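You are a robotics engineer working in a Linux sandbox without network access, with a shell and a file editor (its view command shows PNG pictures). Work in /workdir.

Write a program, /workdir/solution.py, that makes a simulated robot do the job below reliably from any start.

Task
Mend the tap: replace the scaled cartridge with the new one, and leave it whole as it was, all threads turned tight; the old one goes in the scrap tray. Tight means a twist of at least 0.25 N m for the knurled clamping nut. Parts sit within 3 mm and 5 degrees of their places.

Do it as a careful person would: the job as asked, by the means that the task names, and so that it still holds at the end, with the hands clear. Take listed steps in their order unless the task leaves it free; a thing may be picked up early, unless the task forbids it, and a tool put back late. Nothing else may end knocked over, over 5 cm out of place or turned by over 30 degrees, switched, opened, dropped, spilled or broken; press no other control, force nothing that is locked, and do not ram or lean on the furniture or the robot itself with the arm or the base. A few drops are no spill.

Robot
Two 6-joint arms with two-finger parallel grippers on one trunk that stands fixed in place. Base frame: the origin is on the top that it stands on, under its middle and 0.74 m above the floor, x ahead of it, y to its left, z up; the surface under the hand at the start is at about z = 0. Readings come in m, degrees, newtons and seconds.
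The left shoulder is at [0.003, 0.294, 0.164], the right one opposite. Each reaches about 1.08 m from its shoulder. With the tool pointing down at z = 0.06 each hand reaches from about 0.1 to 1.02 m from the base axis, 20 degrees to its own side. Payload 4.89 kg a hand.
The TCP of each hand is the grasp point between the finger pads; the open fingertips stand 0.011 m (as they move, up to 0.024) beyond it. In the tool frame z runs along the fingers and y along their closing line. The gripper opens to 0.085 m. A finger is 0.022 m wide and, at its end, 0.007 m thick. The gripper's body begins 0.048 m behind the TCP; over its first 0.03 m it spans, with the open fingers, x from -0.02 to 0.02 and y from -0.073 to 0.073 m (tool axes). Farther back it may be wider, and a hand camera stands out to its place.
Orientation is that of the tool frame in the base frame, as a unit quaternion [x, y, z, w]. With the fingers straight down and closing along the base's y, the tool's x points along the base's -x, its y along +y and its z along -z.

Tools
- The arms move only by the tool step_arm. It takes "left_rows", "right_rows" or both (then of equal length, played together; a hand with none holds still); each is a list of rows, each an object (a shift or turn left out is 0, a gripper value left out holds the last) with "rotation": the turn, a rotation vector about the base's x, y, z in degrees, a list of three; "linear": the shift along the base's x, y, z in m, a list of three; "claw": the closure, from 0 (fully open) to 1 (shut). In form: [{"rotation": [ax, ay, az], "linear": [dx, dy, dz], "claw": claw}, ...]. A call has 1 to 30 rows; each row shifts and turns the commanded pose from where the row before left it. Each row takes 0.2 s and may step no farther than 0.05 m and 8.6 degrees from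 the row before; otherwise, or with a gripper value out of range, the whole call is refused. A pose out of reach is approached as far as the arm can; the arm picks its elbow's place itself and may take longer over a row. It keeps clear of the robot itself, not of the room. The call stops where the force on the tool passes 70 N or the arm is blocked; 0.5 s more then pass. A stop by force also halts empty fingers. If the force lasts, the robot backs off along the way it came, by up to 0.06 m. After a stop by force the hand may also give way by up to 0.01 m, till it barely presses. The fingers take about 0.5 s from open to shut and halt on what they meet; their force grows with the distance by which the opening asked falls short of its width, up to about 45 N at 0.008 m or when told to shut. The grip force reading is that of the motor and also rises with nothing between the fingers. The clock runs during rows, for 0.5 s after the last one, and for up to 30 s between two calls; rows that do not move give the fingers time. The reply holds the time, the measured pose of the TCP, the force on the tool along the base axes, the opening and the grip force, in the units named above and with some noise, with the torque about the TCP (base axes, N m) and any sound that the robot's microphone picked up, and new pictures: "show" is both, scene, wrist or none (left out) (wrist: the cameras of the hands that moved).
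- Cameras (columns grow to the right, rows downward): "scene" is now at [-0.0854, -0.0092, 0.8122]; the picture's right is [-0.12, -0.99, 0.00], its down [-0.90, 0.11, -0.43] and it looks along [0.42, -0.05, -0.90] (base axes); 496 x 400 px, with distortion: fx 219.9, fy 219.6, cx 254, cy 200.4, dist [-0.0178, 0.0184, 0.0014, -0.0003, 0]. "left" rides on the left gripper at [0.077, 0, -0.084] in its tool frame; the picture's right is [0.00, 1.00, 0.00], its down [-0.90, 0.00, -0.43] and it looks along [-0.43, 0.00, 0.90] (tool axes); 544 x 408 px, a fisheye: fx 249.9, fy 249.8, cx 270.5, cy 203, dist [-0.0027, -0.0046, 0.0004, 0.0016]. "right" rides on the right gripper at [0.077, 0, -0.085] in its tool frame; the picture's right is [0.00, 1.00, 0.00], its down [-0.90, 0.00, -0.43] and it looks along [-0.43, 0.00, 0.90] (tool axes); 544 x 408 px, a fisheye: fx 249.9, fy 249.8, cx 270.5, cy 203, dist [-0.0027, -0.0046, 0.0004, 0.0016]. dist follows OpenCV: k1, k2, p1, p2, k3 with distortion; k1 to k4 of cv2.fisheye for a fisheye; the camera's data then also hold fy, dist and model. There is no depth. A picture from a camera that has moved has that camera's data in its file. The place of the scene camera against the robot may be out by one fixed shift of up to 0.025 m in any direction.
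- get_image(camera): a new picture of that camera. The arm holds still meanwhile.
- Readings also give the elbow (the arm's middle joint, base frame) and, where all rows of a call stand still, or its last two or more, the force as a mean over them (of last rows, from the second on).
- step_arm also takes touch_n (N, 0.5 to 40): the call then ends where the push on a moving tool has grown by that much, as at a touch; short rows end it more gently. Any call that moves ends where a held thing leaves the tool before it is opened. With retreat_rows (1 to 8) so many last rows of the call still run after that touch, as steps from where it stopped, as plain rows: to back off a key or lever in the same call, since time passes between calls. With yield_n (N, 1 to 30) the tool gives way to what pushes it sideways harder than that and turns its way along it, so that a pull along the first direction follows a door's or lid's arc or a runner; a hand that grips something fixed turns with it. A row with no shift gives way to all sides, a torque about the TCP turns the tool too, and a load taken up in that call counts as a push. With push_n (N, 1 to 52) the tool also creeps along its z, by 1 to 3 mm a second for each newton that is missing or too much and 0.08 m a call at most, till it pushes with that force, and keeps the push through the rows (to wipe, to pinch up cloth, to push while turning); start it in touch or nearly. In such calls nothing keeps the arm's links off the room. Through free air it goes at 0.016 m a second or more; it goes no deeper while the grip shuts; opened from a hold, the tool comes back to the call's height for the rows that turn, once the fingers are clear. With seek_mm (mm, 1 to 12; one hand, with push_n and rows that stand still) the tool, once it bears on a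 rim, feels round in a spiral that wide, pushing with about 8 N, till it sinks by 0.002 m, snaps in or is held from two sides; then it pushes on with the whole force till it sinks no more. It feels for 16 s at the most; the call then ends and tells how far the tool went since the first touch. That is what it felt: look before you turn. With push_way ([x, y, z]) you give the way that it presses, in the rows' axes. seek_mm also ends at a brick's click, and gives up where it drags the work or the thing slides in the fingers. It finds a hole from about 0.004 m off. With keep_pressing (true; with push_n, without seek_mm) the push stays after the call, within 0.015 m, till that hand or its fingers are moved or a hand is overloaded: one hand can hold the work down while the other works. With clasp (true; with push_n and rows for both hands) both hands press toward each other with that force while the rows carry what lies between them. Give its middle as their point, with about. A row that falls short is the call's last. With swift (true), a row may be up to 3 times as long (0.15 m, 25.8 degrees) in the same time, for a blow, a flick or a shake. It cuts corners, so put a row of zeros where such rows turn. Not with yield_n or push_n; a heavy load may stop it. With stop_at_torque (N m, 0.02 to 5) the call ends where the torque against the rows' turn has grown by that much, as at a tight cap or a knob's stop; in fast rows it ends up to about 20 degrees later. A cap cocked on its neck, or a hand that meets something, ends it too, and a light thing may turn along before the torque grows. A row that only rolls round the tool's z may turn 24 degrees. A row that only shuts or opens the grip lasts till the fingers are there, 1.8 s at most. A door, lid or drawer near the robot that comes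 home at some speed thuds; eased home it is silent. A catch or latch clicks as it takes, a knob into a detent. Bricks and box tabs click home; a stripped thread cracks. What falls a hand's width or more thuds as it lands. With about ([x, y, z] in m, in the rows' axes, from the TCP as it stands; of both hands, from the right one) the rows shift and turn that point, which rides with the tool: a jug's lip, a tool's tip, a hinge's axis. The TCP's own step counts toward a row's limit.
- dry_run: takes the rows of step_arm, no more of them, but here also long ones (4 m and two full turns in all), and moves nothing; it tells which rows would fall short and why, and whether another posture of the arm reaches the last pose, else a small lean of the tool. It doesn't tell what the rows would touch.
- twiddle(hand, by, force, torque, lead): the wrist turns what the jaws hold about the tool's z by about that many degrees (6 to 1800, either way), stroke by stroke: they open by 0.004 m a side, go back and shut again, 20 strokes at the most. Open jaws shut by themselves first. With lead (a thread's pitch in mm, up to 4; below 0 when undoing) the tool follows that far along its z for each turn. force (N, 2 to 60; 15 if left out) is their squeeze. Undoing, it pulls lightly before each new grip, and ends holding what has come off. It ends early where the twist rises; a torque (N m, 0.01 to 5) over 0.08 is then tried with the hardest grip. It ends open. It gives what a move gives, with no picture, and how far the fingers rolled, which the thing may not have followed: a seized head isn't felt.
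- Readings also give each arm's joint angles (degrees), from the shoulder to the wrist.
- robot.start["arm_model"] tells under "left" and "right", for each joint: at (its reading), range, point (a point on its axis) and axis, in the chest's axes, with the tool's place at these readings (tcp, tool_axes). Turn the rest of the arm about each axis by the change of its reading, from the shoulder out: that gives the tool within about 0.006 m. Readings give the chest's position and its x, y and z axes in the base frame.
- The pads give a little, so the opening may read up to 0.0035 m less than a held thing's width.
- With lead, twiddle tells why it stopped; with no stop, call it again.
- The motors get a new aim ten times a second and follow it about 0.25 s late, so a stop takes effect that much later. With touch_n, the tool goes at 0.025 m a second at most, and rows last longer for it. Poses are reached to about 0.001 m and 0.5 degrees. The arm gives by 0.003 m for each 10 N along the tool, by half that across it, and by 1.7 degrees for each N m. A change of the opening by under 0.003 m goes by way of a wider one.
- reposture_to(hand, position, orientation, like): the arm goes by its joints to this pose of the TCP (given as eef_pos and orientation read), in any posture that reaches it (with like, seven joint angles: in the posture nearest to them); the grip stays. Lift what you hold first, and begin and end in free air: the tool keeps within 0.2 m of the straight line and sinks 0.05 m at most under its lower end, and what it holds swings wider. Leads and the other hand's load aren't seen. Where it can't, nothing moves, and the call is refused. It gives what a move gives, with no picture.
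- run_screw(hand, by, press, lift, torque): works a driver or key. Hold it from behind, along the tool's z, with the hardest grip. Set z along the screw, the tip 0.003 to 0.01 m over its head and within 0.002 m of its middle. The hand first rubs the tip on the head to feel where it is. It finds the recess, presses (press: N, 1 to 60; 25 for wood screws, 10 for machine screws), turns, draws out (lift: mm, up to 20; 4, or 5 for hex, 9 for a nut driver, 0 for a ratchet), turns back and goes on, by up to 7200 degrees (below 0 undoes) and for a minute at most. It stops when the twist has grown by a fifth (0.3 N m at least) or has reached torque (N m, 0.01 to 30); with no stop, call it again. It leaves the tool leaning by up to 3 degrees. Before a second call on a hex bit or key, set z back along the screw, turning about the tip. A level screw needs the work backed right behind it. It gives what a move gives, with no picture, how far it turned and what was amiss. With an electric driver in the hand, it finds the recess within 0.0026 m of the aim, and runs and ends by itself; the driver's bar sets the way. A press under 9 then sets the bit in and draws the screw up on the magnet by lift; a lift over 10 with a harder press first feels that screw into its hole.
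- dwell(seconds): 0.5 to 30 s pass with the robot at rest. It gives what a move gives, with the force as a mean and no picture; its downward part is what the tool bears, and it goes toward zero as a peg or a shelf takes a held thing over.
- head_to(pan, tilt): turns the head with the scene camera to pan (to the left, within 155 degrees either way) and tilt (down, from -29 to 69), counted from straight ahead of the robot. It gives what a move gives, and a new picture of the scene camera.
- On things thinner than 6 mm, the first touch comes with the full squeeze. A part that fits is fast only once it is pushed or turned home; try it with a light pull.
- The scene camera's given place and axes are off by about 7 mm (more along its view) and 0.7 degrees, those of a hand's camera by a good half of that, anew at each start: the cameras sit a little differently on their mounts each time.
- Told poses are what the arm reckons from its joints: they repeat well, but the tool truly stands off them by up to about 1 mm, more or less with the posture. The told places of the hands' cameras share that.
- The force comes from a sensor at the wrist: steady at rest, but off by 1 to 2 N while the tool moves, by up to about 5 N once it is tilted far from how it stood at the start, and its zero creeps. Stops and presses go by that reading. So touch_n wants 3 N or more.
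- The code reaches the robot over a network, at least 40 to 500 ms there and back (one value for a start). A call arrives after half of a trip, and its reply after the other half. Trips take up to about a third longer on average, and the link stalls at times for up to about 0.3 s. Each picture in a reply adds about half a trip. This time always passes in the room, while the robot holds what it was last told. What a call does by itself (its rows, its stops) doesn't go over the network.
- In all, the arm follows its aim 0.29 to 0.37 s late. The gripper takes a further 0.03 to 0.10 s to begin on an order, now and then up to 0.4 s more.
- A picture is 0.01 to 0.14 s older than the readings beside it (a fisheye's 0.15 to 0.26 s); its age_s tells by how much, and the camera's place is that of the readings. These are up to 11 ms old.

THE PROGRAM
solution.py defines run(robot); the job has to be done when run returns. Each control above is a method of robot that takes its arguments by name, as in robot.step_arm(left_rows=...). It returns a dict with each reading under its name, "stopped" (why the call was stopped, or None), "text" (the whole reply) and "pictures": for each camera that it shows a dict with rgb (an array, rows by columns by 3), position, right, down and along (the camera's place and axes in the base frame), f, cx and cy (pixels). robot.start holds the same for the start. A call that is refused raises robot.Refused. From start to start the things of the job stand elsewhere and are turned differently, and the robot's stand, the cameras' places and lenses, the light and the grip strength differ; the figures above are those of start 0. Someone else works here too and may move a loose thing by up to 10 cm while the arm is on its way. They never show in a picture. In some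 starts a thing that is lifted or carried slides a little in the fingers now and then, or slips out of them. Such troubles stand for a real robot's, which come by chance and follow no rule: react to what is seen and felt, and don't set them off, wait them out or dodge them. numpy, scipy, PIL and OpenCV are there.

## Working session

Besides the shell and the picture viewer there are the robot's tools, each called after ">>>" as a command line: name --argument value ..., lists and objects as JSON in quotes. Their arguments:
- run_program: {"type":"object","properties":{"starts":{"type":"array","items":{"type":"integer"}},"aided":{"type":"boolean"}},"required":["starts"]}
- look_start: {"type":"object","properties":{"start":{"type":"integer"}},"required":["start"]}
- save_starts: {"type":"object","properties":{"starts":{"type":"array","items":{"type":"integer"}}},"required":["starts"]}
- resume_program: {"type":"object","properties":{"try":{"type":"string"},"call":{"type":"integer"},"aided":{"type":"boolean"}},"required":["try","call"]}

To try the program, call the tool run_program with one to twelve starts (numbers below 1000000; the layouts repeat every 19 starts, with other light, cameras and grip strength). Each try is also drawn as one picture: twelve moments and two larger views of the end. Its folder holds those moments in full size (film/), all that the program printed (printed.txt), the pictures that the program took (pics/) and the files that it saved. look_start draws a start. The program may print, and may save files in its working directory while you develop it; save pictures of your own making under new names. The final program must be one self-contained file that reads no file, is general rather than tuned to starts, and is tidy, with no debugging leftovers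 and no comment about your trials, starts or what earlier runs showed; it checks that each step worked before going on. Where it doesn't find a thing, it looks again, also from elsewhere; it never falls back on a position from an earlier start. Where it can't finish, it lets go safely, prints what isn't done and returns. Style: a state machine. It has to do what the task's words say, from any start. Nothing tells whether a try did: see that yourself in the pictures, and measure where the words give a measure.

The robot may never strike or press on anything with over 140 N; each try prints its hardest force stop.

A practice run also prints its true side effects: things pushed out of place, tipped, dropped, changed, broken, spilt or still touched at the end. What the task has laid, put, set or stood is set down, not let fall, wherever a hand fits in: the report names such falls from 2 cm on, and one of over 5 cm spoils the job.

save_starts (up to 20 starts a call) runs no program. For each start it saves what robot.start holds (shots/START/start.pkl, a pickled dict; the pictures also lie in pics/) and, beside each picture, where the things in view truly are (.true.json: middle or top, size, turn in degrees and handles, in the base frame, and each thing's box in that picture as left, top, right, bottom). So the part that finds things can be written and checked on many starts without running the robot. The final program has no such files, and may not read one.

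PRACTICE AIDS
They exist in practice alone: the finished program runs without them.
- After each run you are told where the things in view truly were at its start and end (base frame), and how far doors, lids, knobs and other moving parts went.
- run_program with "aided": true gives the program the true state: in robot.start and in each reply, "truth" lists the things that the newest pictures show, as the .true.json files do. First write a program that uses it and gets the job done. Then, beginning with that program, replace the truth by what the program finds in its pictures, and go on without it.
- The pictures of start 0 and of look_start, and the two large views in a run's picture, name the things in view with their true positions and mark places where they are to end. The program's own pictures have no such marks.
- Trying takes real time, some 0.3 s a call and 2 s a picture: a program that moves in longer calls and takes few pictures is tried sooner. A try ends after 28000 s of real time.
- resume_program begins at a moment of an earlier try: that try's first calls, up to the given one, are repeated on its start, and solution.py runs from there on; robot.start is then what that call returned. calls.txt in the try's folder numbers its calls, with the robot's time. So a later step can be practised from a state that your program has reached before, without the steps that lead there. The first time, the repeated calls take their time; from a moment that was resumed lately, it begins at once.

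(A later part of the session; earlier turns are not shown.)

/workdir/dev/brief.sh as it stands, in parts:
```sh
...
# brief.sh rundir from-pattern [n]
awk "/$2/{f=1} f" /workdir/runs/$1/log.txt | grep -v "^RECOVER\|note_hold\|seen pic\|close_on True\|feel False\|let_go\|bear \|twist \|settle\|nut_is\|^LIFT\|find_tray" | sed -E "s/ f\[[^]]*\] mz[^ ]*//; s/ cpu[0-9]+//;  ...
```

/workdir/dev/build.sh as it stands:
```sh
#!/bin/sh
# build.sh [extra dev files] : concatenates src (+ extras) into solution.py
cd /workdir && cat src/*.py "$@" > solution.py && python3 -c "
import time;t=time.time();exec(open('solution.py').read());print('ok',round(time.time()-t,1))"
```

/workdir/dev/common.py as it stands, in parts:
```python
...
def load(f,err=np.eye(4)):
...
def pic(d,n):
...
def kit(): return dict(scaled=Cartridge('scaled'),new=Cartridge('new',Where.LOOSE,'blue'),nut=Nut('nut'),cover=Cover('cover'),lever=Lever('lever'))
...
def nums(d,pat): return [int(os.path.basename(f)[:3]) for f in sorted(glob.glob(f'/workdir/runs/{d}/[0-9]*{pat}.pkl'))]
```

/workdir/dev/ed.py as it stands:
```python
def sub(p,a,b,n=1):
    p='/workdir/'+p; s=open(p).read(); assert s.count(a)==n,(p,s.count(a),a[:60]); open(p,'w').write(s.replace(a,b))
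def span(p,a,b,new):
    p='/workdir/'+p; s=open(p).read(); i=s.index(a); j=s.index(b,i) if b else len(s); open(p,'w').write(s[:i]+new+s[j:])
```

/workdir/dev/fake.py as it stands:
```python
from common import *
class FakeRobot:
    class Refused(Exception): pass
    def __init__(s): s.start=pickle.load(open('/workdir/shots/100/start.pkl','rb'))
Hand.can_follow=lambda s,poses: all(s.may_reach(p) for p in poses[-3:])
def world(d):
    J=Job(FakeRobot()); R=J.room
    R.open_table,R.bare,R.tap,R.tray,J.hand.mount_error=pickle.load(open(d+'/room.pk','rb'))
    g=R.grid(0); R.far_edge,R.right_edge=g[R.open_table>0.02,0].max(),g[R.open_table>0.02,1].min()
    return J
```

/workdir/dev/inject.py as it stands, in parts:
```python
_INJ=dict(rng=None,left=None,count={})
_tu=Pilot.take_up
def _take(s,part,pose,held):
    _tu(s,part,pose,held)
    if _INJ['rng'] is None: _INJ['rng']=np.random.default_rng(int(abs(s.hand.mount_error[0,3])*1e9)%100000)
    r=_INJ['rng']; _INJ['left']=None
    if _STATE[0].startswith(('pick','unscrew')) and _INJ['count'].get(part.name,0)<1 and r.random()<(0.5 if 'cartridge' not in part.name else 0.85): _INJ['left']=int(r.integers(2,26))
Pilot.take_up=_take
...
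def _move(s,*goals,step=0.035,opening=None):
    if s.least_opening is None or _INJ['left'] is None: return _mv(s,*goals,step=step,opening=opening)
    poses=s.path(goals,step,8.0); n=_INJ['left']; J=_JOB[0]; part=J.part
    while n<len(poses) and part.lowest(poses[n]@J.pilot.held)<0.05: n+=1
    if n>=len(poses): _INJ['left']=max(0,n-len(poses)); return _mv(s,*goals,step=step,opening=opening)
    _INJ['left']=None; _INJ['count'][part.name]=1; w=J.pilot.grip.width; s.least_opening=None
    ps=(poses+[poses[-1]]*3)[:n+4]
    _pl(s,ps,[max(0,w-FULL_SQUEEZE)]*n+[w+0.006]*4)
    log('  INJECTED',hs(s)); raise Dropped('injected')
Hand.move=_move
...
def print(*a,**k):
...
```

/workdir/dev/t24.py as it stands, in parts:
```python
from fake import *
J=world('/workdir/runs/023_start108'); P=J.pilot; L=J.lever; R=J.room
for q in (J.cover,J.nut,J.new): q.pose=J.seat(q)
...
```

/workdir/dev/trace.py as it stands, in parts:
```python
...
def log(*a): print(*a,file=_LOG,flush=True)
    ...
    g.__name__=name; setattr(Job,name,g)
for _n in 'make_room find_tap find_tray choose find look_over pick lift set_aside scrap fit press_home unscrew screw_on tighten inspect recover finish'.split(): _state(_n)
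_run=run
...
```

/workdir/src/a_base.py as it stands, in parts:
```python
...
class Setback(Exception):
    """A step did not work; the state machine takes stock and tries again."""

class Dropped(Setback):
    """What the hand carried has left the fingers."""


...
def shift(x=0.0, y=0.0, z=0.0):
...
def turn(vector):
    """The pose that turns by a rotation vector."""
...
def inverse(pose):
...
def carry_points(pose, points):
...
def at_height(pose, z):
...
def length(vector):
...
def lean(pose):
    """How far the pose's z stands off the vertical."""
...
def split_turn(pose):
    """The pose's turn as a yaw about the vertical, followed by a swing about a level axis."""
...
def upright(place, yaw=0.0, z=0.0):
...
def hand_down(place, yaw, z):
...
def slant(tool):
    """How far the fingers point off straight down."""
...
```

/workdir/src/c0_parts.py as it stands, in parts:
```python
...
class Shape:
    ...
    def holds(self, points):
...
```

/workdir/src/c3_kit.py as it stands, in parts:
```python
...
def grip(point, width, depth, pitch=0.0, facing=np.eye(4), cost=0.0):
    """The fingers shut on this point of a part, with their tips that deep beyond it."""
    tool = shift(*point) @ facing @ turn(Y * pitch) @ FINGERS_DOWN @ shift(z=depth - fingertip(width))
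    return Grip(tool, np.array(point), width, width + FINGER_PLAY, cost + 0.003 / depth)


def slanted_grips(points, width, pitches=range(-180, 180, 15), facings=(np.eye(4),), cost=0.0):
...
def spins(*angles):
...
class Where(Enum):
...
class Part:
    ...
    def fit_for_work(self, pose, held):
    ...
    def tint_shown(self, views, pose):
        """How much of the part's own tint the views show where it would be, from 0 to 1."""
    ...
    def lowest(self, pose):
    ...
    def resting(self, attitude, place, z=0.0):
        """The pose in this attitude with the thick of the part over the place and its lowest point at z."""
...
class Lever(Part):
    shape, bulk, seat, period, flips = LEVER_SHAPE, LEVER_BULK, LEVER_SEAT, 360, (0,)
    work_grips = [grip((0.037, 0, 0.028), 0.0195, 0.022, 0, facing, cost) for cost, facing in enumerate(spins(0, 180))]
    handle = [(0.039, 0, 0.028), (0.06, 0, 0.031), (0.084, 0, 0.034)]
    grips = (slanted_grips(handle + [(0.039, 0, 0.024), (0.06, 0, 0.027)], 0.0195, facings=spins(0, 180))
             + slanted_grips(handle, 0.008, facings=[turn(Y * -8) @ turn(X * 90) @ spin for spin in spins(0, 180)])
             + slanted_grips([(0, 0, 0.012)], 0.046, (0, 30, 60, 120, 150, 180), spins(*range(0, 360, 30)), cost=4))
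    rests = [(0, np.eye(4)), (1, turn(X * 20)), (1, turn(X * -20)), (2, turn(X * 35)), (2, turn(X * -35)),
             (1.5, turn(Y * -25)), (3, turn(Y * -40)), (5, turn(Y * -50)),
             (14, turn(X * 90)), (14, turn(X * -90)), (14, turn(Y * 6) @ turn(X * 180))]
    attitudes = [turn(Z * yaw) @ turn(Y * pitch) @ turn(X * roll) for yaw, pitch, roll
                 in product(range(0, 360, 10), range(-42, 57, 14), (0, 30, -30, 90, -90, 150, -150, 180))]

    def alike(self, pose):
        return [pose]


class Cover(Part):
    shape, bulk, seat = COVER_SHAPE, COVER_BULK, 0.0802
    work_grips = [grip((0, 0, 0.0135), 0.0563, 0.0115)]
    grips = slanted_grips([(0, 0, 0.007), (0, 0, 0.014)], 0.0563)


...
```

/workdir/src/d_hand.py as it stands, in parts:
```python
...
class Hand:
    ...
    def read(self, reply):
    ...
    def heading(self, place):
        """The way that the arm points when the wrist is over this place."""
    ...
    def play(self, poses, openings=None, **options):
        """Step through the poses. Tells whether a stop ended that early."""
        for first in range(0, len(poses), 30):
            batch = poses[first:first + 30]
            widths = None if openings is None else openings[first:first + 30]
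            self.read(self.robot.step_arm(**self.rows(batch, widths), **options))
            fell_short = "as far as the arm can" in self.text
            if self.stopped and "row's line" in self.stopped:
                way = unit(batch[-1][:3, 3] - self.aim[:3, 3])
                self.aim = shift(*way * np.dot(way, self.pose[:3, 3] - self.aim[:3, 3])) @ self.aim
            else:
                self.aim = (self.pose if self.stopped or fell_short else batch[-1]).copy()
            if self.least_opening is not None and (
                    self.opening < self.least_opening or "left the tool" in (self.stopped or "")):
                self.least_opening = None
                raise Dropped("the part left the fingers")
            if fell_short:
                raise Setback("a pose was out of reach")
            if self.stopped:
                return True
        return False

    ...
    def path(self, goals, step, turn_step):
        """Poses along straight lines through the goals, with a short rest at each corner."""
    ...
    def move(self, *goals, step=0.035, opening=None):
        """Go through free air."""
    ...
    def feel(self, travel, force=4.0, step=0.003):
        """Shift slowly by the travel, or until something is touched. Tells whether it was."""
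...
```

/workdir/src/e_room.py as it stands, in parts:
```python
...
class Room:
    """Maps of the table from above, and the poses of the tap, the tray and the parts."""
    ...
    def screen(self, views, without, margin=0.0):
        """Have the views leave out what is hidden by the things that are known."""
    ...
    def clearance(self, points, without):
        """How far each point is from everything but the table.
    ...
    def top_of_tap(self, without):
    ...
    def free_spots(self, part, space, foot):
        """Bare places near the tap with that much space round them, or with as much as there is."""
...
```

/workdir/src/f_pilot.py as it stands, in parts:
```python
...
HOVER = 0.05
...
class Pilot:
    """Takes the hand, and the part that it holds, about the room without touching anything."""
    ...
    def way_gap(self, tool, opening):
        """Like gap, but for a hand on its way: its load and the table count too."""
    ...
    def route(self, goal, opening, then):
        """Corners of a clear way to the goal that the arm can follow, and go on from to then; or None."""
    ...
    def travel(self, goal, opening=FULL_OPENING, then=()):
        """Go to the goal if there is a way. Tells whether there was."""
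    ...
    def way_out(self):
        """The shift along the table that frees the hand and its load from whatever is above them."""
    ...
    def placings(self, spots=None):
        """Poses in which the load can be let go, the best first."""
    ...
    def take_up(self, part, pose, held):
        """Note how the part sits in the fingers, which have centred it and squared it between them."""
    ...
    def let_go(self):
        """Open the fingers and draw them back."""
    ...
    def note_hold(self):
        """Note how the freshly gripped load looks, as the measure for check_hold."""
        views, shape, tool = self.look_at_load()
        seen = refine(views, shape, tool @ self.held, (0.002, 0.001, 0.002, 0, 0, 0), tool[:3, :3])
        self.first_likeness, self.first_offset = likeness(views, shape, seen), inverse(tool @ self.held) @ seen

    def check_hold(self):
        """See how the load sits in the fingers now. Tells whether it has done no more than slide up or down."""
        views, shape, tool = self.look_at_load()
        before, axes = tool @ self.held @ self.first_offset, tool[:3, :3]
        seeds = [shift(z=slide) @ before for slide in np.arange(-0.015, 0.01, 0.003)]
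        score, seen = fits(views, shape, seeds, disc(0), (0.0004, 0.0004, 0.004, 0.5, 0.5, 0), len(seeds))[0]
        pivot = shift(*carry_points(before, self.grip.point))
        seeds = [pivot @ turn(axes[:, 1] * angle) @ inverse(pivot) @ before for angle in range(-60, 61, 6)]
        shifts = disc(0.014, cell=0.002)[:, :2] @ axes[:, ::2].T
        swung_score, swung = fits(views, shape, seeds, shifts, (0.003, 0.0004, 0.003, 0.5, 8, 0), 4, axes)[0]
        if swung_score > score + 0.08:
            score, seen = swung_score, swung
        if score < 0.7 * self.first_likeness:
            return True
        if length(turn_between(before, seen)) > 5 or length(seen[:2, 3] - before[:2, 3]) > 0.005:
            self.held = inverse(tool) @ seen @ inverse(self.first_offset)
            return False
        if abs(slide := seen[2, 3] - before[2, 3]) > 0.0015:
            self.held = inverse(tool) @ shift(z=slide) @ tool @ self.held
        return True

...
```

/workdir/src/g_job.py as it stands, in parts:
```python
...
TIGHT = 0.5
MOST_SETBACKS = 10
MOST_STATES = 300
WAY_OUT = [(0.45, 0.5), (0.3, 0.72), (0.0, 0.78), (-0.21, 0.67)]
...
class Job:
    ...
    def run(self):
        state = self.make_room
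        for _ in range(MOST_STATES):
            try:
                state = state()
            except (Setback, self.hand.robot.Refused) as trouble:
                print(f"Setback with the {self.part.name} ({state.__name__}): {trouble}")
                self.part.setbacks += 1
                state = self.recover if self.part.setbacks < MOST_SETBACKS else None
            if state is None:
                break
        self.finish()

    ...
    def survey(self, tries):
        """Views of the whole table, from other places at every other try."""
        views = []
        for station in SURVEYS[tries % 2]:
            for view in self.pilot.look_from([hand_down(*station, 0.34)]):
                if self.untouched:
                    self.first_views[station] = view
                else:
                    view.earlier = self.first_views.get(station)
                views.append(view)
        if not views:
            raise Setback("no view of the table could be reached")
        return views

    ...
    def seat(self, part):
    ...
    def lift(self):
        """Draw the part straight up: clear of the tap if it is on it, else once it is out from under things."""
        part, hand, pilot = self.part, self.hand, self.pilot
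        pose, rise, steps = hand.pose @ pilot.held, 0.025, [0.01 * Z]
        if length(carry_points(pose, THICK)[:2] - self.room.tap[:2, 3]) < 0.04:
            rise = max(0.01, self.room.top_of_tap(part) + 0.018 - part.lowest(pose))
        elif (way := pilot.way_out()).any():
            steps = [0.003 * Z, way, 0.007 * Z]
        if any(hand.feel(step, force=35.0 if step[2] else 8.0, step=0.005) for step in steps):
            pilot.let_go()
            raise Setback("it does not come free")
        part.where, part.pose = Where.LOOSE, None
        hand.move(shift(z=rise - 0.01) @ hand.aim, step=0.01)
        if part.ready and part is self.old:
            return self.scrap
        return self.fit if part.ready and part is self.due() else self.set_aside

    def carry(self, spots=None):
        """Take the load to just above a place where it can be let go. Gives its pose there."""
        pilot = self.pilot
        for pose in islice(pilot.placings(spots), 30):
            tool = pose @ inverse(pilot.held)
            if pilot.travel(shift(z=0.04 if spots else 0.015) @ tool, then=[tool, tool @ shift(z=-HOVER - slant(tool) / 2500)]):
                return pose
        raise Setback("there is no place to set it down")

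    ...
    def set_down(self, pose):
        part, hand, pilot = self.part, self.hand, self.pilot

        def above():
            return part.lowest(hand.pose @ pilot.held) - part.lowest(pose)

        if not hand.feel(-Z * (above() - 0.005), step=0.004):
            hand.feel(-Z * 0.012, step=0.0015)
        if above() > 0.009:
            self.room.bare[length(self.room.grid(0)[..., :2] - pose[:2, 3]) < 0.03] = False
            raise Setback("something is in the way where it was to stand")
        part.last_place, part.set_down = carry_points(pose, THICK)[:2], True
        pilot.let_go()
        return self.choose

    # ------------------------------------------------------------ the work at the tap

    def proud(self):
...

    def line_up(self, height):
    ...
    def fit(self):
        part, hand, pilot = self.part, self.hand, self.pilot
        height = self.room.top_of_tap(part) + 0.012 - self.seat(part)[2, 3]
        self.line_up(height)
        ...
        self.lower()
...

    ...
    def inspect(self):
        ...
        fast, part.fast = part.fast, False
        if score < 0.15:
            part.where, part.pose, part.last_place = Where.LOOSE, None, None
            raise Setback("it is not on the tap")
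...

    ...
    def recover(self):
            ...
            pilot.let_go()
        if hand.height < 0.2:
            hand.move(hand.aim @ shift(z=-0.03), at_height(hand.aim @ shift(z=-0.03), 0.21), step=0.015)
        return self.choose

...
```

View /tmp/m.png

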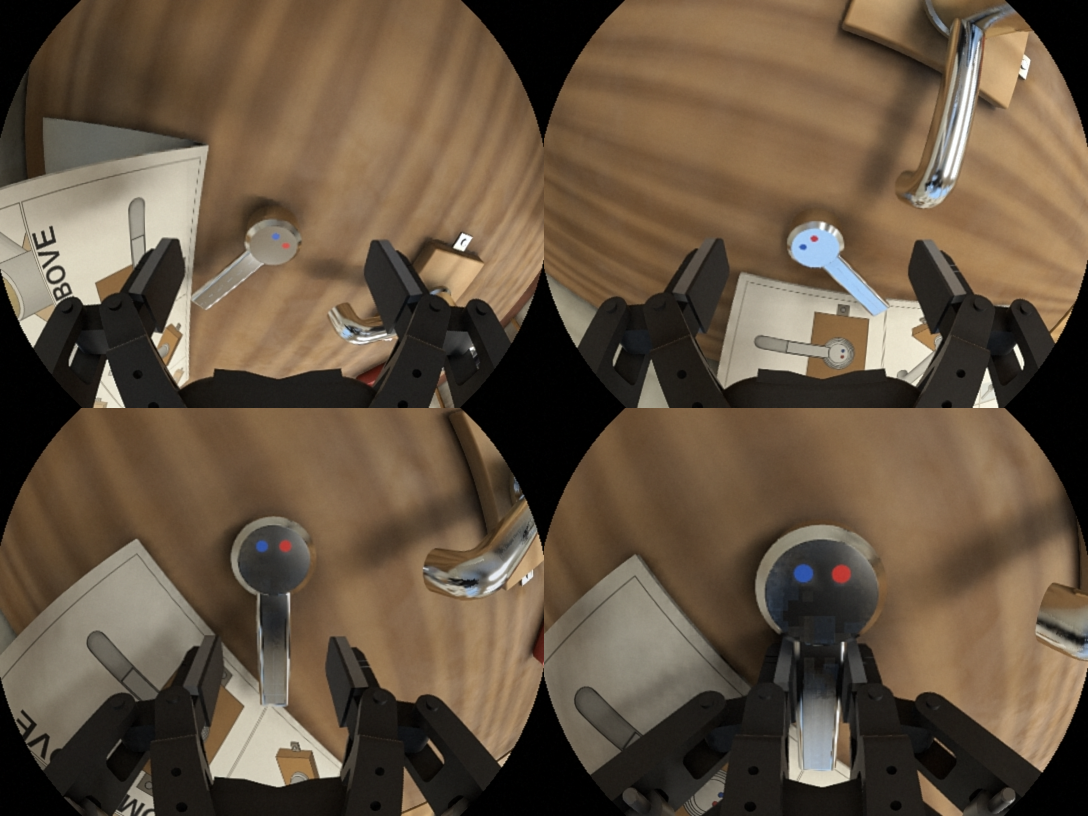

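```bash
cd /workdir/dev && cat > tmp_a.py <<'E'
from fake import *
import re
J=world('/workdir/runs/023_start108'); P=J.pilot; L=J.lever; R=J.room; H=J.hand
for q in (J.cover,J.nut,J.new): q.pose=J.seat(q)
p=pickle.load(open(glob.glob('/workdir/runs/023_start108/163_*')[0],'rb'))
H.aim=H.pose=shift(z=.025)@p['tool']; H.opening=.0196; P.load=L; P.held=p['held']; P.grip=L.work_grips[0]
h=R.top_of_tap(L)+.012-L.seat; goal=shift(z=h)@J.seat(L)@inverse(P.held)
c=P.route(goal,.0195,[]); print([x[:3,3] for x in c]); print([round(P.way_gap(x,.0195)*1000) for x in H.path(c,.025,8)])
rs=[]
for f in sorted(glob.glob('/workdir/runs/02[23]_*/log.txt')):
    for l in open(f):
        if 'note_hold' in l: first=float(l.split()[2])
        if 'check_hold' in l and 'pic' in l:
            s=[float(x) for x in re.findall(r"'(-?[0-9.]+) \[",l)]; rs.append((round(max(s)/first,2),f[14:26],re.sub(r"\['.*'\]",'',l).split('check_hold')[1].strip()))
for r in sorted(rs)[:16]: print(*r)
print(len(rs))
E
python3 tmp_a.py; cd ..;  awk '/^[A-Z]/{f=/lever/} f' runs/023_start108/log.txt | grep "take_up\|carry\|check_hold\|!!\|recognise" | sed -E "s/ f\[[^]]*\] mz[^ ]*//; s/\['[^']*', '([0-9.-]+)[^']*'\]/\1/; s/ +/ /g; s/\.[0-9]?([] ])/\1/g" | cut -c1-130 | tail -8
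```

```text
[array([ 0.524, -0.11 ,  0.19 ]), array([ 0.322, -0.1  ,  0.19 ]), array([ 0.322, -0.1  ,  0.169])]
[19, 25, 31, 37, 44, 50, 50, 76, 84, 84, 70, 53, 42, 33, 33, 33, 33, 12]
0.22 023_start108 True pic165 [37.3  0.  29. ]  true [-58.5   1.   14.4] tilt 174
0.3 023_start106 True pic78 [ 0.2  0.  75.7]  true [10.  12.7 42.6] tilt 38
0.36 023_start104 True pic103 [ 0.1  0.  75.8]  true [-10.4  -0.1  40.9] tilt 27
0.36 023_start104 True pic95 [-0.3  0.  75.3]  true [-10.1   0.5  40.9] tilt 27
0.37 023_start108 True pic164 [37.3  0.  29. ]  true [-52.5   0.6  46.3] tilt 140
0.4 023_start104 True pic131 [ 0.2  0.  75.4]  true [-9.   0.4 40.9] tilt 27
0.44 023_start104 True pic117 [-0.4  0.  75.9]  true [-1.1 11.5 40.6] tilt 25
0.45 023_start104 True pic75 [-0.7  0.  76. ]  true [-11.    0.3  40.7] tilt 27
0.5 023_start104 True pic147 [ 0.3  0.  75.5]  true [-11.9   0.3  40.3] tilt 31
0.58 023_start105 True pic102 [-0.2  0.  75.9]  true [-19.7  -1.3  50.2] tilt 36
0.73 023_start105 True pic108 [-35.3  -0.   65.7]  true [-25.9  -1.8  45.6] tilt 17
0.74 022_start9/l True pic64 [-0.1  0.  20.9]  true [-0.2 -0.1  7.2] tilt 0
0.75 023_start104 False pic96 [-26.8   0.2  81. ]  true [-9.7  1.  40.3] tilt 26
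0.76 023_start105 True pic109 [-35.3  -0.   65.7]  true [-25.5  -1.7  45.4] tilt 17
0.77 022_start14/ True pic72 [ 0.5  0.  21.9]  true [-0.  -0.   7.4] tilt 0
0.77 023_start108 True pic105 [ 3.2  0.  13.3]  true [-2.6 -1.3 19.3] tilt 90
228
 !! Setback('it is no longer where it was seen') t2370 p[429 76 80 ] r-77 s8 w50 
 recognise pics[313, 314, 315] [376 92 24] y-38 l91 0.36 true ([0.415, 0.079, 0.018], -47.0, 90)
 take_up [-64 22 13] pt[60 0 31] w8+16 rel90
 carry [386 232 13] y-105 l35 t2419 p[376 171 61] r22 s55 w8 
 check_hold True pic318 [-64 23 14] 0.38 true [-24 7 12] tilt 35
 recognise pics[319, 320, 321] [383 228 0 ] y-85 l0 0.48 true ([0.386, 0.192, 0.02], -176.0, 0)
 take_up [36 0 29] pt[37 0 28] w20+16 rel0
 check_hold True pic324 [36 0 32] 0.42 true [0 0 9] tilt 4
```

```bash
cd /workdir && python3 - <<'E'
exec(open('dev/ed.py').read())
sub('src/a_base.py','''class Dropped(Setback):
    """What the hand carried has left the fingers."""
''','''class Fumble(Setback):
    """The load sits in the fingers in some way that the planned moves do not fit."""
''')
sub('src/d_hand.py','raise Dropped("the part left the fingers")','raise Setback("it has left the fingers")')
sub('dev/inject.py',"raise Dropped(","raise Setback(")
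span('src/c3_kit.py','    grips = (slanted_grips(handle + ','    attitudes = [turn(Z * yaw) @ turn(Y * pitch)','''    grips = (slanted_grips(handle, 0.0195, facings=spins(0, 180))
             + slanted_grips(handle, 0.008, facings=[turn(Y * -8) @ turn(X * 90) @ spin for spin in spins(0, 180)])
             + slanted_grips([(0, 0, 0.005), (0, 0, 0.01)], 0.046, facings=spins(90, -90), cost=1)
             + slanted_grips([(0.039, 0, 0.026)], 0.0195, (165, 180, -165), spins(0, 180), cost=3))
    rests = [(0, np.eye(4)), (1, turn(X * 20)), (1, turn(X * -20)), (2, turn(X * 35)), (2, turn(X * -35)),
             (1.5, turn(Y * -25)), (3, turn(Y * -40)), (5, turn(Y * -50)),
             (6, turn(X * 90)), (6, turn(X * -90)), (14, turn(Y * -6) @ turn(X * 180))]
''')
sub('src/c3_kit.py','slanted_grips([(0, 0, 0.007), (0, 0, 0.014)], 0.0563)','slanted_grips([(0, 0, 0.003), (0, 0, 0.008), (0, 0, 0.014)], 0.0563)')
sub('src/f_pilot.py','for angle in range(-60, 61, 6)]','for angle in range(-180, 180, 6)]')
sub('src/f_pilot.py','''        if score < 0.7 * self.first_likeness:
            return True
''','''        if score < 0.6 * self.first_likeness:
            raise Fumble("it cannot be made out in the fingers")
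''')
sub('src/g_job.py','''                state = self.recover if self.part.setbacks < MOST_SETBACKS else None
            if state is None:
''','''                state = self.lay_down if isinstance(trouble, Fumble) else self.recover
            if state is None or self.part.setbacks >= MOST_SETBACKS:
''')
sub('src/g_job.py','raise Setback("there is no place to set it down")','raise Fumble("there is no place where it can be stood")')
sub('src/g_job.py','raise Setback("something is in the way where it was to stand")','raise Fumble("it bears on something too early")')
sub('src/g_job.py','''    # ------------------------------------------------------------ the work at the tap
''','''    def lay_down(self):
        """Feel the load down onto an open place, however it hangs, so that it can be taken afresh."""
        part, hand, pilot = self.part, self.hand, self.pilot
        hand.move(at_height(hand.aim, max(hand.height, SAFE_HEIGHT)), step=0.015)
        for spot in self.room.free_spots(part, 0.16, hand.foot):
            if pilot.travel(hand_down(spot, hand.heading(spot), SAFE_HEIGHT), then=[hand_down(spot, hand.heading(spot), 0.02)]):
                hand.feel(-Z * (SAFE_HEIGHT - 0.02), step=0.005)
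                part.last_place = spot[:2]
                pilot.let_go()
                return self.recover
        raise Setback("there is no place to set it down")

    # ------------------------------------------------------------ the work at the tap
''')
sub('src/g_job.py','''MOST_SETBACKS = 10
''','''SAFE_HEIGHT = 0.22
MOST_SETBACKS = 10
''')
sub('src/g_job.py','''        if hand.height < 0.2:
            hand.move(hand.aim @ shift(z=-0.03), at_height(hand.aim @ shift(z=-0.03), 0.21), step=0.015)''','''        if hand.height < SAFE_HEIGHT - 0.03:
            hand.move(hand.aim @ shift(z=-0.03), at_height(hand.aim @ shift(z=-0.03), SAFE_HEIGHT), step=0.015)''')
sub('src/g_job.py','self.room.top_of_tap(part) + 0.018 - part.lowest(pose)','self.room.top_of_tap(part) + 0.026 - part.lowest(pose)')
sub('src/g_job.py','self.room.top_of_tap(part) + 0.012 - self.seat(part)[2, 3]','self.room.top_of_tap(part) + 0.024 - self.seat(part)[2, 3]')
sub('src/g_job.py','''        if score < 0.15:
            part.where, part.pose''','''        if score < 0.15 or part.tint_shown(views, pose) < 0.2:
            part.where, part.pose''')
sub('dev/trace.py',"set_aside scrap fit","set_aside scrap lay_down fit")
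E
cd dev; cat > tmp_a.py <<'E'
from common import *
out={}
for d in sorted(os.path.basename(x) for x in glob.glob('/workdir/runs/02[23]_*')):
    K=kit(); R=Room(list(K.values())); R.open_table,R.bare,R.tap,R.tray,_=pickle.load(open(f'/workdir/runs/{d}/room.pk','rb'))
    for n,pat in (('new','new'),('nut','clamping'),('cover','cover'),('lever','lever')):
        ns=nums(d,'inspect_'+pat)[-3:]
        if ns:
            vs=[pic(d,i) for i in ns]; R.screen(vs,K[n]); P=R.tap@shift(z=K[n].seat); out.setdefault(n,[]).append(round(float(K[n].tint_shown(vs,P)),2)); K[n].pose=P
for n in out: print(n,sorted(out[n]))
E
python3 tmp_a.py; cat t22.py
```

```text
new [0.0, 0.68, 0.68, 0.69, 0.72, 0.72, 0.73, 0.74, 0.74, 0.74, 0.75, 0.75, 0.75, 0.75, 0.76, 0.76, 0.77, 0.77]
nut [0.59, 0.63, 0.66, 0.67, 0.68, 0.69, 0.69, 0.72, 0.78, 0.79, 0.82, 0.82, 0.83, 0.84, 0.84, 0.85, 0.85, 0.87]
cover [0.86, 0.95, 0.95, 0.95, 0.97, 0.97, 0.97, 0.98, 0.98, 0.98, 0.99, 0.99, 0.99, 0.99, 0.99, 0.99, 0.99, 0.99]
lever [0.66, 0.73, 0.78, 0.79, 0.79, 0.8, 0.8, 0.81, 0.81, 0.82, 0.82, 0.82, 0.82, 0.82, 0.83, 0.83, 0.84, 0.86]
from fake import *
seed=int(sys.argv[1]); rng=np.random.default_rng(seed); ds=sorted(glob.glob('/workdir/runs/022_*')); out=[]
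for i in range(int(sys.argv[2])):
    d=ds[rng.integers(len(ds))]; J=world(d); R=J.room; P=J.pilot
    order=[J.lever,J.cover,J.nut,J.old,J.new]; k=rng.integers(5); part=order[k]
    for q in order[k+1:4]: q.pose=J.seat(q)
    att={0:[np.eye(4),np.eye(4),turn(Y*6)@turn(X*180),turn(X*90)],1:[np.eye(4),turn(Y*180)],2:[np.eye(4),turn(Y*180)]}.get(k,[np.eye(4),turn(Y*90),turn(Y*90)])
    a=rng.integers(len(att)); A=turn(Z*rng.uniform(0,360))@att[a]
    def free(p): return R.clearance(carry_points(part.resting(A,p),part.shape.points[::5]),part).min()>0.0005
    while True:
        goal=R.tray[:2,3] if part is J.old else R.tap[:2,3]+0.18*turn(Z*rng.uniform(0,360))[:2,0]
        p=R.tap[:2,3]+rng.uniform(0,1)*(goal-R.tap[:2,3])+rng.normal(0,.03,2)
        if free(p): break
    w=turn(Z*rng.uniform(0,360))[:2,0]*0.002
    for _ in range(rng.integers(80)):
        if not free(p+w): break
        p=p+w
    part.pose=part.resting(A,p); part.where=Where.LOOSE; t=time.time()
    J.hand.aim=hand_down((.3,-.1),0,.25); J.hand.pose=J.hand.aim.copy()
    res='nohold'; info=''
    for pose,held,*esc in islice(P.holds(part),40):
        tool=pose@held.tool; res='noroute'
        if P.route(tool@shift(z=-HOVER),max(0.05,held.opening),[tool]):
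            J.hand.pose=tool; J.hand.opening=held.width; P.take_up(part,pose,held); res='ok'
            J.hand.aim=tool; tool=shift(*P.way_out())@shift(z=.003)@tool; way=Z*0.025
            info=f'w{held.width*1000:.0f} s{slant(tool):.0f} gap{P.gap(tool,held.opening,part)*1000:.0f}'
            J.hand.aim=shift(*way)@tool; keep=part.pose; part.pose=None; res='noplace'
            for q in islice(P.placings(R.tray_spots() if part is J.old else None),30):
                c=P.route(shift(z=.04 if part is J.old else .015)@q@inverse(P.held),held.width,[])
                if c:
                    res='ok'; info+=f' lean{lean(q):.0f}'
                    ps=J.hand.line(tool,J.hand.aim,.005,10)+J.hand.line(J.hand.aim,c[0],.005,10)
                    if min(P.way_gap(x,held.width) for x in ps)<min(-0.002,P.way_gap(tool,held.width)-.001): res='lifthit'
                    break
            part.pose=keep
            break
    out.append((d,k,part.pose,res))
    if res!='ok': print(d[-8:],part.name,a,(p*1000).round(),'rel tap',((p-R.tap[:2,3])*1000).round(),'open',round(float(R.read_map(R.open_table,p[None])[0])*1000),'tray',round(float(distance_to(TRAY_BULK,R.tray,np.append(p,.01)))*1000),res,info,f'{time.time()-t:.0f}s',flush=True)
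from collections import Counter; print(Counter(o[3] for o in out)); pickle.dump(out,open(f'syn{seed}.pkl','wb'))
```

```bash
cd /workdir/dev && sed -i 's/turn(Y\*6)/turn(Y*-6)/' t22.py && cat > t27.py <<'E'
# chains of regrasps till the part is fit for work
from fake import *
seed=int(sys.argv[1]); rng=np.random.default_rng(seed); ds=sorted(glob.glob('/workdir/runs/022_*'))
CASES=[(0,turn(Y*-6)@turn(X*180)),(0,turn(Y*9)@turn(X*90)),(0,turn(Y*9)@turn(X*-90)),(1,turn(Y*180)),(2,turn(Y*180)),(4,turn(Y*90))]
if len(sys.argv)>3: CASES=[CASES[int(c)] for c in sys.argv[3]]
for i in range(int(sys.argv[2])):
    d=ds[rng.integers(len(ds))]; J=world(d); R=J.room; P=J.pilot; H=J.hand
    order=[J.lever,J.cover,J.nut,J.old,J.new]; k,A=CASES[i%len(CASES)]; part=order[k]
    for q in order[k+1:4]: q.pose=J.seat(q)
    for q in order:
        if q is not part and q.pose is None and q is not J.old: q.pose=shift(*R.free_spots(q,.09,H.foot)[0])
    A=turn(Z*rng.uniform(0,360))@A
    while True:
        p=R.tap[:2,3]+rng.normal(0,.13,2)
        if R.clearance(carry_points(part.resting(A,p),part.shape.points[::5]),part).min()>0.002 and length(p)>.12 and length(p-H.foot)>.15: break
    part.pose=part.resting(A,p); part.where=Where.LOOSE; t=time.time(); out=[]
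    for step in range(6):
        H.aim=H.pose=hand_down((.3,-.1),0,.25); H.opening=.085; P.load=None
        for pose,held in islice(P.holds(part),40):
            tool=pose@held.tool
            if P.route(tool@shift(z=-HOVER),max(0.05,held.opening),[tool]): break
        else: out.append('NOHOLD'); break
        if part.fit_for_work(pose,held): out.append('ready'); break
        H.pose=H.aim=tool; H.opening=held.width; P.take_up(part,pose,held); H.aim=shift(*P.way_out())@shift(z=.025)@tool; part.pose=None
        for q in islice(P.placings(None),30):
            if P.route(shift(z=.015)@q@inverse(P.held),held.width,[]): break
        else: out.append('NOPLACE'); break
        out.append(f'w{held.width*1000:.0f} x{held.point[0]*1000:.0f} s{slant(tool):.0f}>{slant(q@inverse(P.held)):.0f} l{lean(q):.0f}')
        part.pose=upright(q[:2,3],split_turn(q)[0],0) if lean(q)<55 else q
    print(d[-7:],part.name,round(lean(A)),((p-R.tap[:2,3])*1000).round(),' | '.join(out),f'{time.time()-t:.0f}s',flush=True)
E
(timeout 500 python3 t27.py 1 18 > /tmp/o0 & timeout 500 python3 t27.py 2 16 00012 > /tmp/o1; wait); cat /tmp/o0 /tmp/o1
```

```text
start14 lever 174 [  43. -169.] w46 x0 s45>45 l90 | w8 x84 s0>55 l35 | ready 3s
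start16 lever 90 [ 131. -352.] w8 x39 s9>55 l35 | ready 2s
start10 lever 90 [-145.  -49.] w8 x39 s6>58 l35 | ready 2s
_start6 cover 180 [84. 86.] w56 x0 s30>60 l90 | w56 x0 s45>45 l0 | ready 5s
_start6 clamping nut 180 [-160.  -89.] w49 x0 s45>45 l90 | w49 x0 s45>45 l0 | ready 2s
start16 new cartridge 90 [-123.  -13.] w12 x0 s47>45 l0 | ready 1s
_start6 lever 174 [116.  42.] NOHOLD 1s
start16 lever 90 [ 95. -65.] NOHOLD 2s
start14 lever 90 [-162.  -41.] w8 x60 s9>55 l35 | ready 2s
_start0 cover 180 [  35. -128.] w56 x0 s45>45 l90 | w56 x0 s45>45 l0 | ready 3s
tart115 clamping nut 180 [  99. -214.] w49 x0 s45>45 l90 | w49 x0 s45>45 l0 | ready 2s
_start8 new cartridge 90 [159. -39.] w12 x0 s33>60 l0 | ready 1s
_start7 lever 174 [ -45. -193.] w46 x0 s45>45 l90 | w8 x84 s0>55 l35 | ready 3s
start14 lever 90 [  25. -212.] w8 x60 s9>55 l35 | ready 2s
_start8 lever 90 [ 88. -83.] w46 x0 s9>55 l35 | ready 2s
_start7 cover 180 [114.  33.] w56 x0 s45>45 l90 | w56 x0 s45>45 l0 | ready 4s
start16 clamping nut 180 [ 137. -293.] w49 x0 s45>45 l90 | w49 x0 s45>45 l0 | ready 2s
_start0 new cartridge 90 [   4. -185.] w12 x0 s30>75 l15 | ready 1s
_start8 lever 174 [ -54. -317.] w46 x0 s45>45 l90 | w8 x84 s0>55 l35 | ready 3s
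tart112 lever 174 [149. -42.] w46 x0 s6>6 l174 | w46 x0 s45>45 l90 | w46 x0 s30>40 l20 | ready 5s
_start8 lever 174 [-103.   59.] w20 x39 s6>6 l174 | w46 x0 s45>45 l90 | w8 x39 s0>55 l35 | ready 5s
_start0 lever 90 [  16. -116.] w8 x39 s6>58 l35 | ready 2s
tart112 lever 90 [-131.  102.] w8 x39 s21>64 l35 | ready 2s
tart115 lever 174 [ 17. 140.] w46 x0 s45>45 l90 | w8 x84 s0>55 l35 | ready 3s
start14 lever 174 [ 113. -147.] w46 x0 s45>45 l90 | w8 x84 s0>55 l35 | ready 3s
_start8 lever 174 [ -99. -140.] w46 x0 s16>16 l174 | w46 x0 s45>45 l90 | w8 x84 s0>55 l35 | ready 4s
start10 lever 90 [-31. 172.] w46 x0 s17>40 l35 | ready 2s
_start6 lever 90 [130. 309.] w46 x0 s31>40 l20 | ready 2s
start10 lever 174 [-100.   84.] w46 x0 s31>60 l90 | w46 x0 s30>40 l20 | ready 3s
_start7 lever 174 [  84. -139.] w46 x0 s45>45 l90 | w8 x39 s0>55 l35 | ready 3s
tart112 lever 174 [196.  -1.] NOHOLD 1s
start14 lever 90 [-163. -115.] w8 x39 s6>58 l35 | ready 2s
start10 lever 90 [-90. 116.] w8 x39 s9>55 l35 | ready 2s
_start6 lever 174 [ 147. -109.] w46 x0 s45>45 l90 | w8 x84 s0>55 l35 | ready 3s
```

```bash
cd /workdir && python3 - <<'E'
exec(open('dev/ed.py').read())
span('src/c3_kit.py','    grips = (slanted_grips(handle, 0.0195','    rests = [(0, np.eye(4)), (1, turn(X * 20))','''    grips = (slanted_grips(handle, 0.0195, facings=spins(0, 180))
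             + slanted_grips(handle, 0.008, facings=[turn(Y * -8) @ turn(X * 90) @ spin for spin in spins(0, 180)])
             + slanted_grips(handle[:2] - 0.004 * Z, 0.0195, (150, 165, 180, -165, -150), spins(0, 180), cost=3)
             + slanted_grips([(0, 0, 0.005), (0, 0, 0.01)], 0.046, facings=spins(90, -90), cost=1.5)
             + slanted_grips([(0, 0, 0.01)], 0.046, range(-180, 180, 30), spins(0, 30, 60, 120, 150, 180), cost=7))
''')
sub('src/c3_kit.py','''    handle = [(0.039, 0, 0.028), (0.06, 0, 0.031), (0.084, 0, 0.034)]''','''    handle = np.array([(0.039, 0, 0.028), (0.06, 0, 0.031), (0.084, 0, 0.034)])''')
sub('src/c3_kit.py','''    """The fingers shut on this point of a part, with their tips that deep beyond it."""''','''    """The fingers shut on this point of a part, with their tips that deep beyond it.

    A grip costs more the shallower it is, and the farther it is from the part's axis.
    """''')
sub('src/c3_kit.py','cost + 0.003 / depth)','cost + 0.003 / depth + (length(point[:2]) / 0.06) ** 2)')
E
cd dev; (timeout 500 python3 t27.py 1 18 > /tmp/o0 & timeout 500 python3 t27.py 2 16 00012 > /tmp/o1; wait); cat /tmp/o0 /tmp/o1 | grep lever
```

```text
start14 lever 174 [  43. -169.] w46 x0 s45>45 l90 | w8 x39 s0>55 l35 | ready 3s
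start16 lever 90 [ 131. -352.] w8 x39 s9>55 l35 | ready 2s
start10 lever 90 [-145.  -49.] w8 x39 s6>58 l35 | ready 2s
_start6 lever 174 [116.  42.] w20 x60 s24>24 l174 | w46 x0 s45>45 l90 | w8 x39 s0>55 l35 | ready 6s
start16 lever 90 [ 95. -65.] w46 x0 s36>43 l20 | ready 3s
start14 lever 90 [-162.  -41.] w8 x39 s9>55 l35 | ready 2s
_start7 lever 174 [ -45. -193.] w46 x0 s45>45 l90 | w8 x39 s0>55 l35 | ready 3s
start14 lever 90 [  25. -212.] w8 x39 s9>55 l35 | ready 2s
_start8 lever 90 [ 88. -83.] w46 x0 s9>55 l35 | ready 2s
_start8 lever 174 [ -54. -317.] w46 x0 s45>45 l90 | w8 x39 s0>55 l35 | ready 3s
tart112 lever 174 [149. -42.] w46 x0 s6>6 l174 | w46 x0 s45>45 l90 | w8 x39 s0>55 l35 | ready 5s
_start8 lever 174 [-103.   59.] w20 x39 s6>6 l174 | w46 x0 s45>45 l90 | w8 x39 s0>55 l35 | ready 5s
_start0 lever 90 [  16. -116.] w8 x39 s6>58 l35 | ready 2s
tart112 lever 90 [-131.  102.] w8 x39 s21>64 l35 | ready 2s
tart115 lever 174 [ 17. 140.] w46 x0 s45>45 l90 | w8 x39 s0>55 l35 | ready 3s
start14 lever 174 [ 113. -147.] w46 x0 s45>45 l90 | w8 x39 s0>55 l35 | ready 3s
_start8 lever 174 [ -99. -140.] w46 x0 s16>16 l174 | w46 x0 s45>45 l90 | w8 x39 s0>55 l35 | ready 5s
start10 lever 90 [-31. 172.] w46 x0 s17>40 l35 | ready 2s
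_start6 lever 90 [130. 309.] w46 x0 s31>40 l20 | ready 2s
start10 lever 174 [-100.   84.] w46 x0 s31>60 l90 | w8 x39 s0>55 l35 | ready 3s
_start7 lever 174 [  84. -139.] w46 x0 s45>45 l90 | w8 x39 s0>55 l35 | ready 3s
tart112 lever 174 [196.  -1.] NOHOLD 2s
start14 lever 90 [-163. -115.] w8 x39 s6>58 l35 | ready 2s
start10 lever 90 [-90. 116.] w8 x39 s9>55 l35 | ready 2s
_start6 lever 174 [ 147. -109.] w46 x0 s45>45 l90 | w8 x39 s0>55 l35 | ready 3s
```

```bash
cd /workdir && python3 - <<'E'
exec(open('dev/ed.py').read())
sub('dev/inject.py',"_INJ['count'].get(part.name,0)<1 and r.random()<(0.5 if 'cartridge' not in part.name else 0.85)","abs(s.hand.robot.start['left_eef_pos'][0]-0.4664)>1e-4 and _INJ['count'].get(part.name,0)<_MOST[part.name][0] and r.random()<_MOST[part.name][1]")
sub('dev/inject.py',"_tu=Pilot.take_up","_MOST={'lever':(3,1),'cover':(1,.3),'clamping nut':(1,.3),'scaled cartridge':(1,.7),'new cartridge':(1,.7)}\n_tu=Pilot.take_up")
sub('dev/inject.py',"_INJ['count'][part.name]=1","_INJ['count'][part.name]=_INJ['count'].get(part.name,0)+1")
sub('dev/inject.py',"part.lowest(poses[n]@J.pilot.held)<0.05","min(part.lowest(p@J.pilot.held) for p in poses[n:n+4])<0.04")
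sub('dev/inject.py',"r.integers(2,26)","r.integers(4,18)")
E
dev/build.sh dev/trace.py dev/inject.py
```

```text
ok 1.1
```

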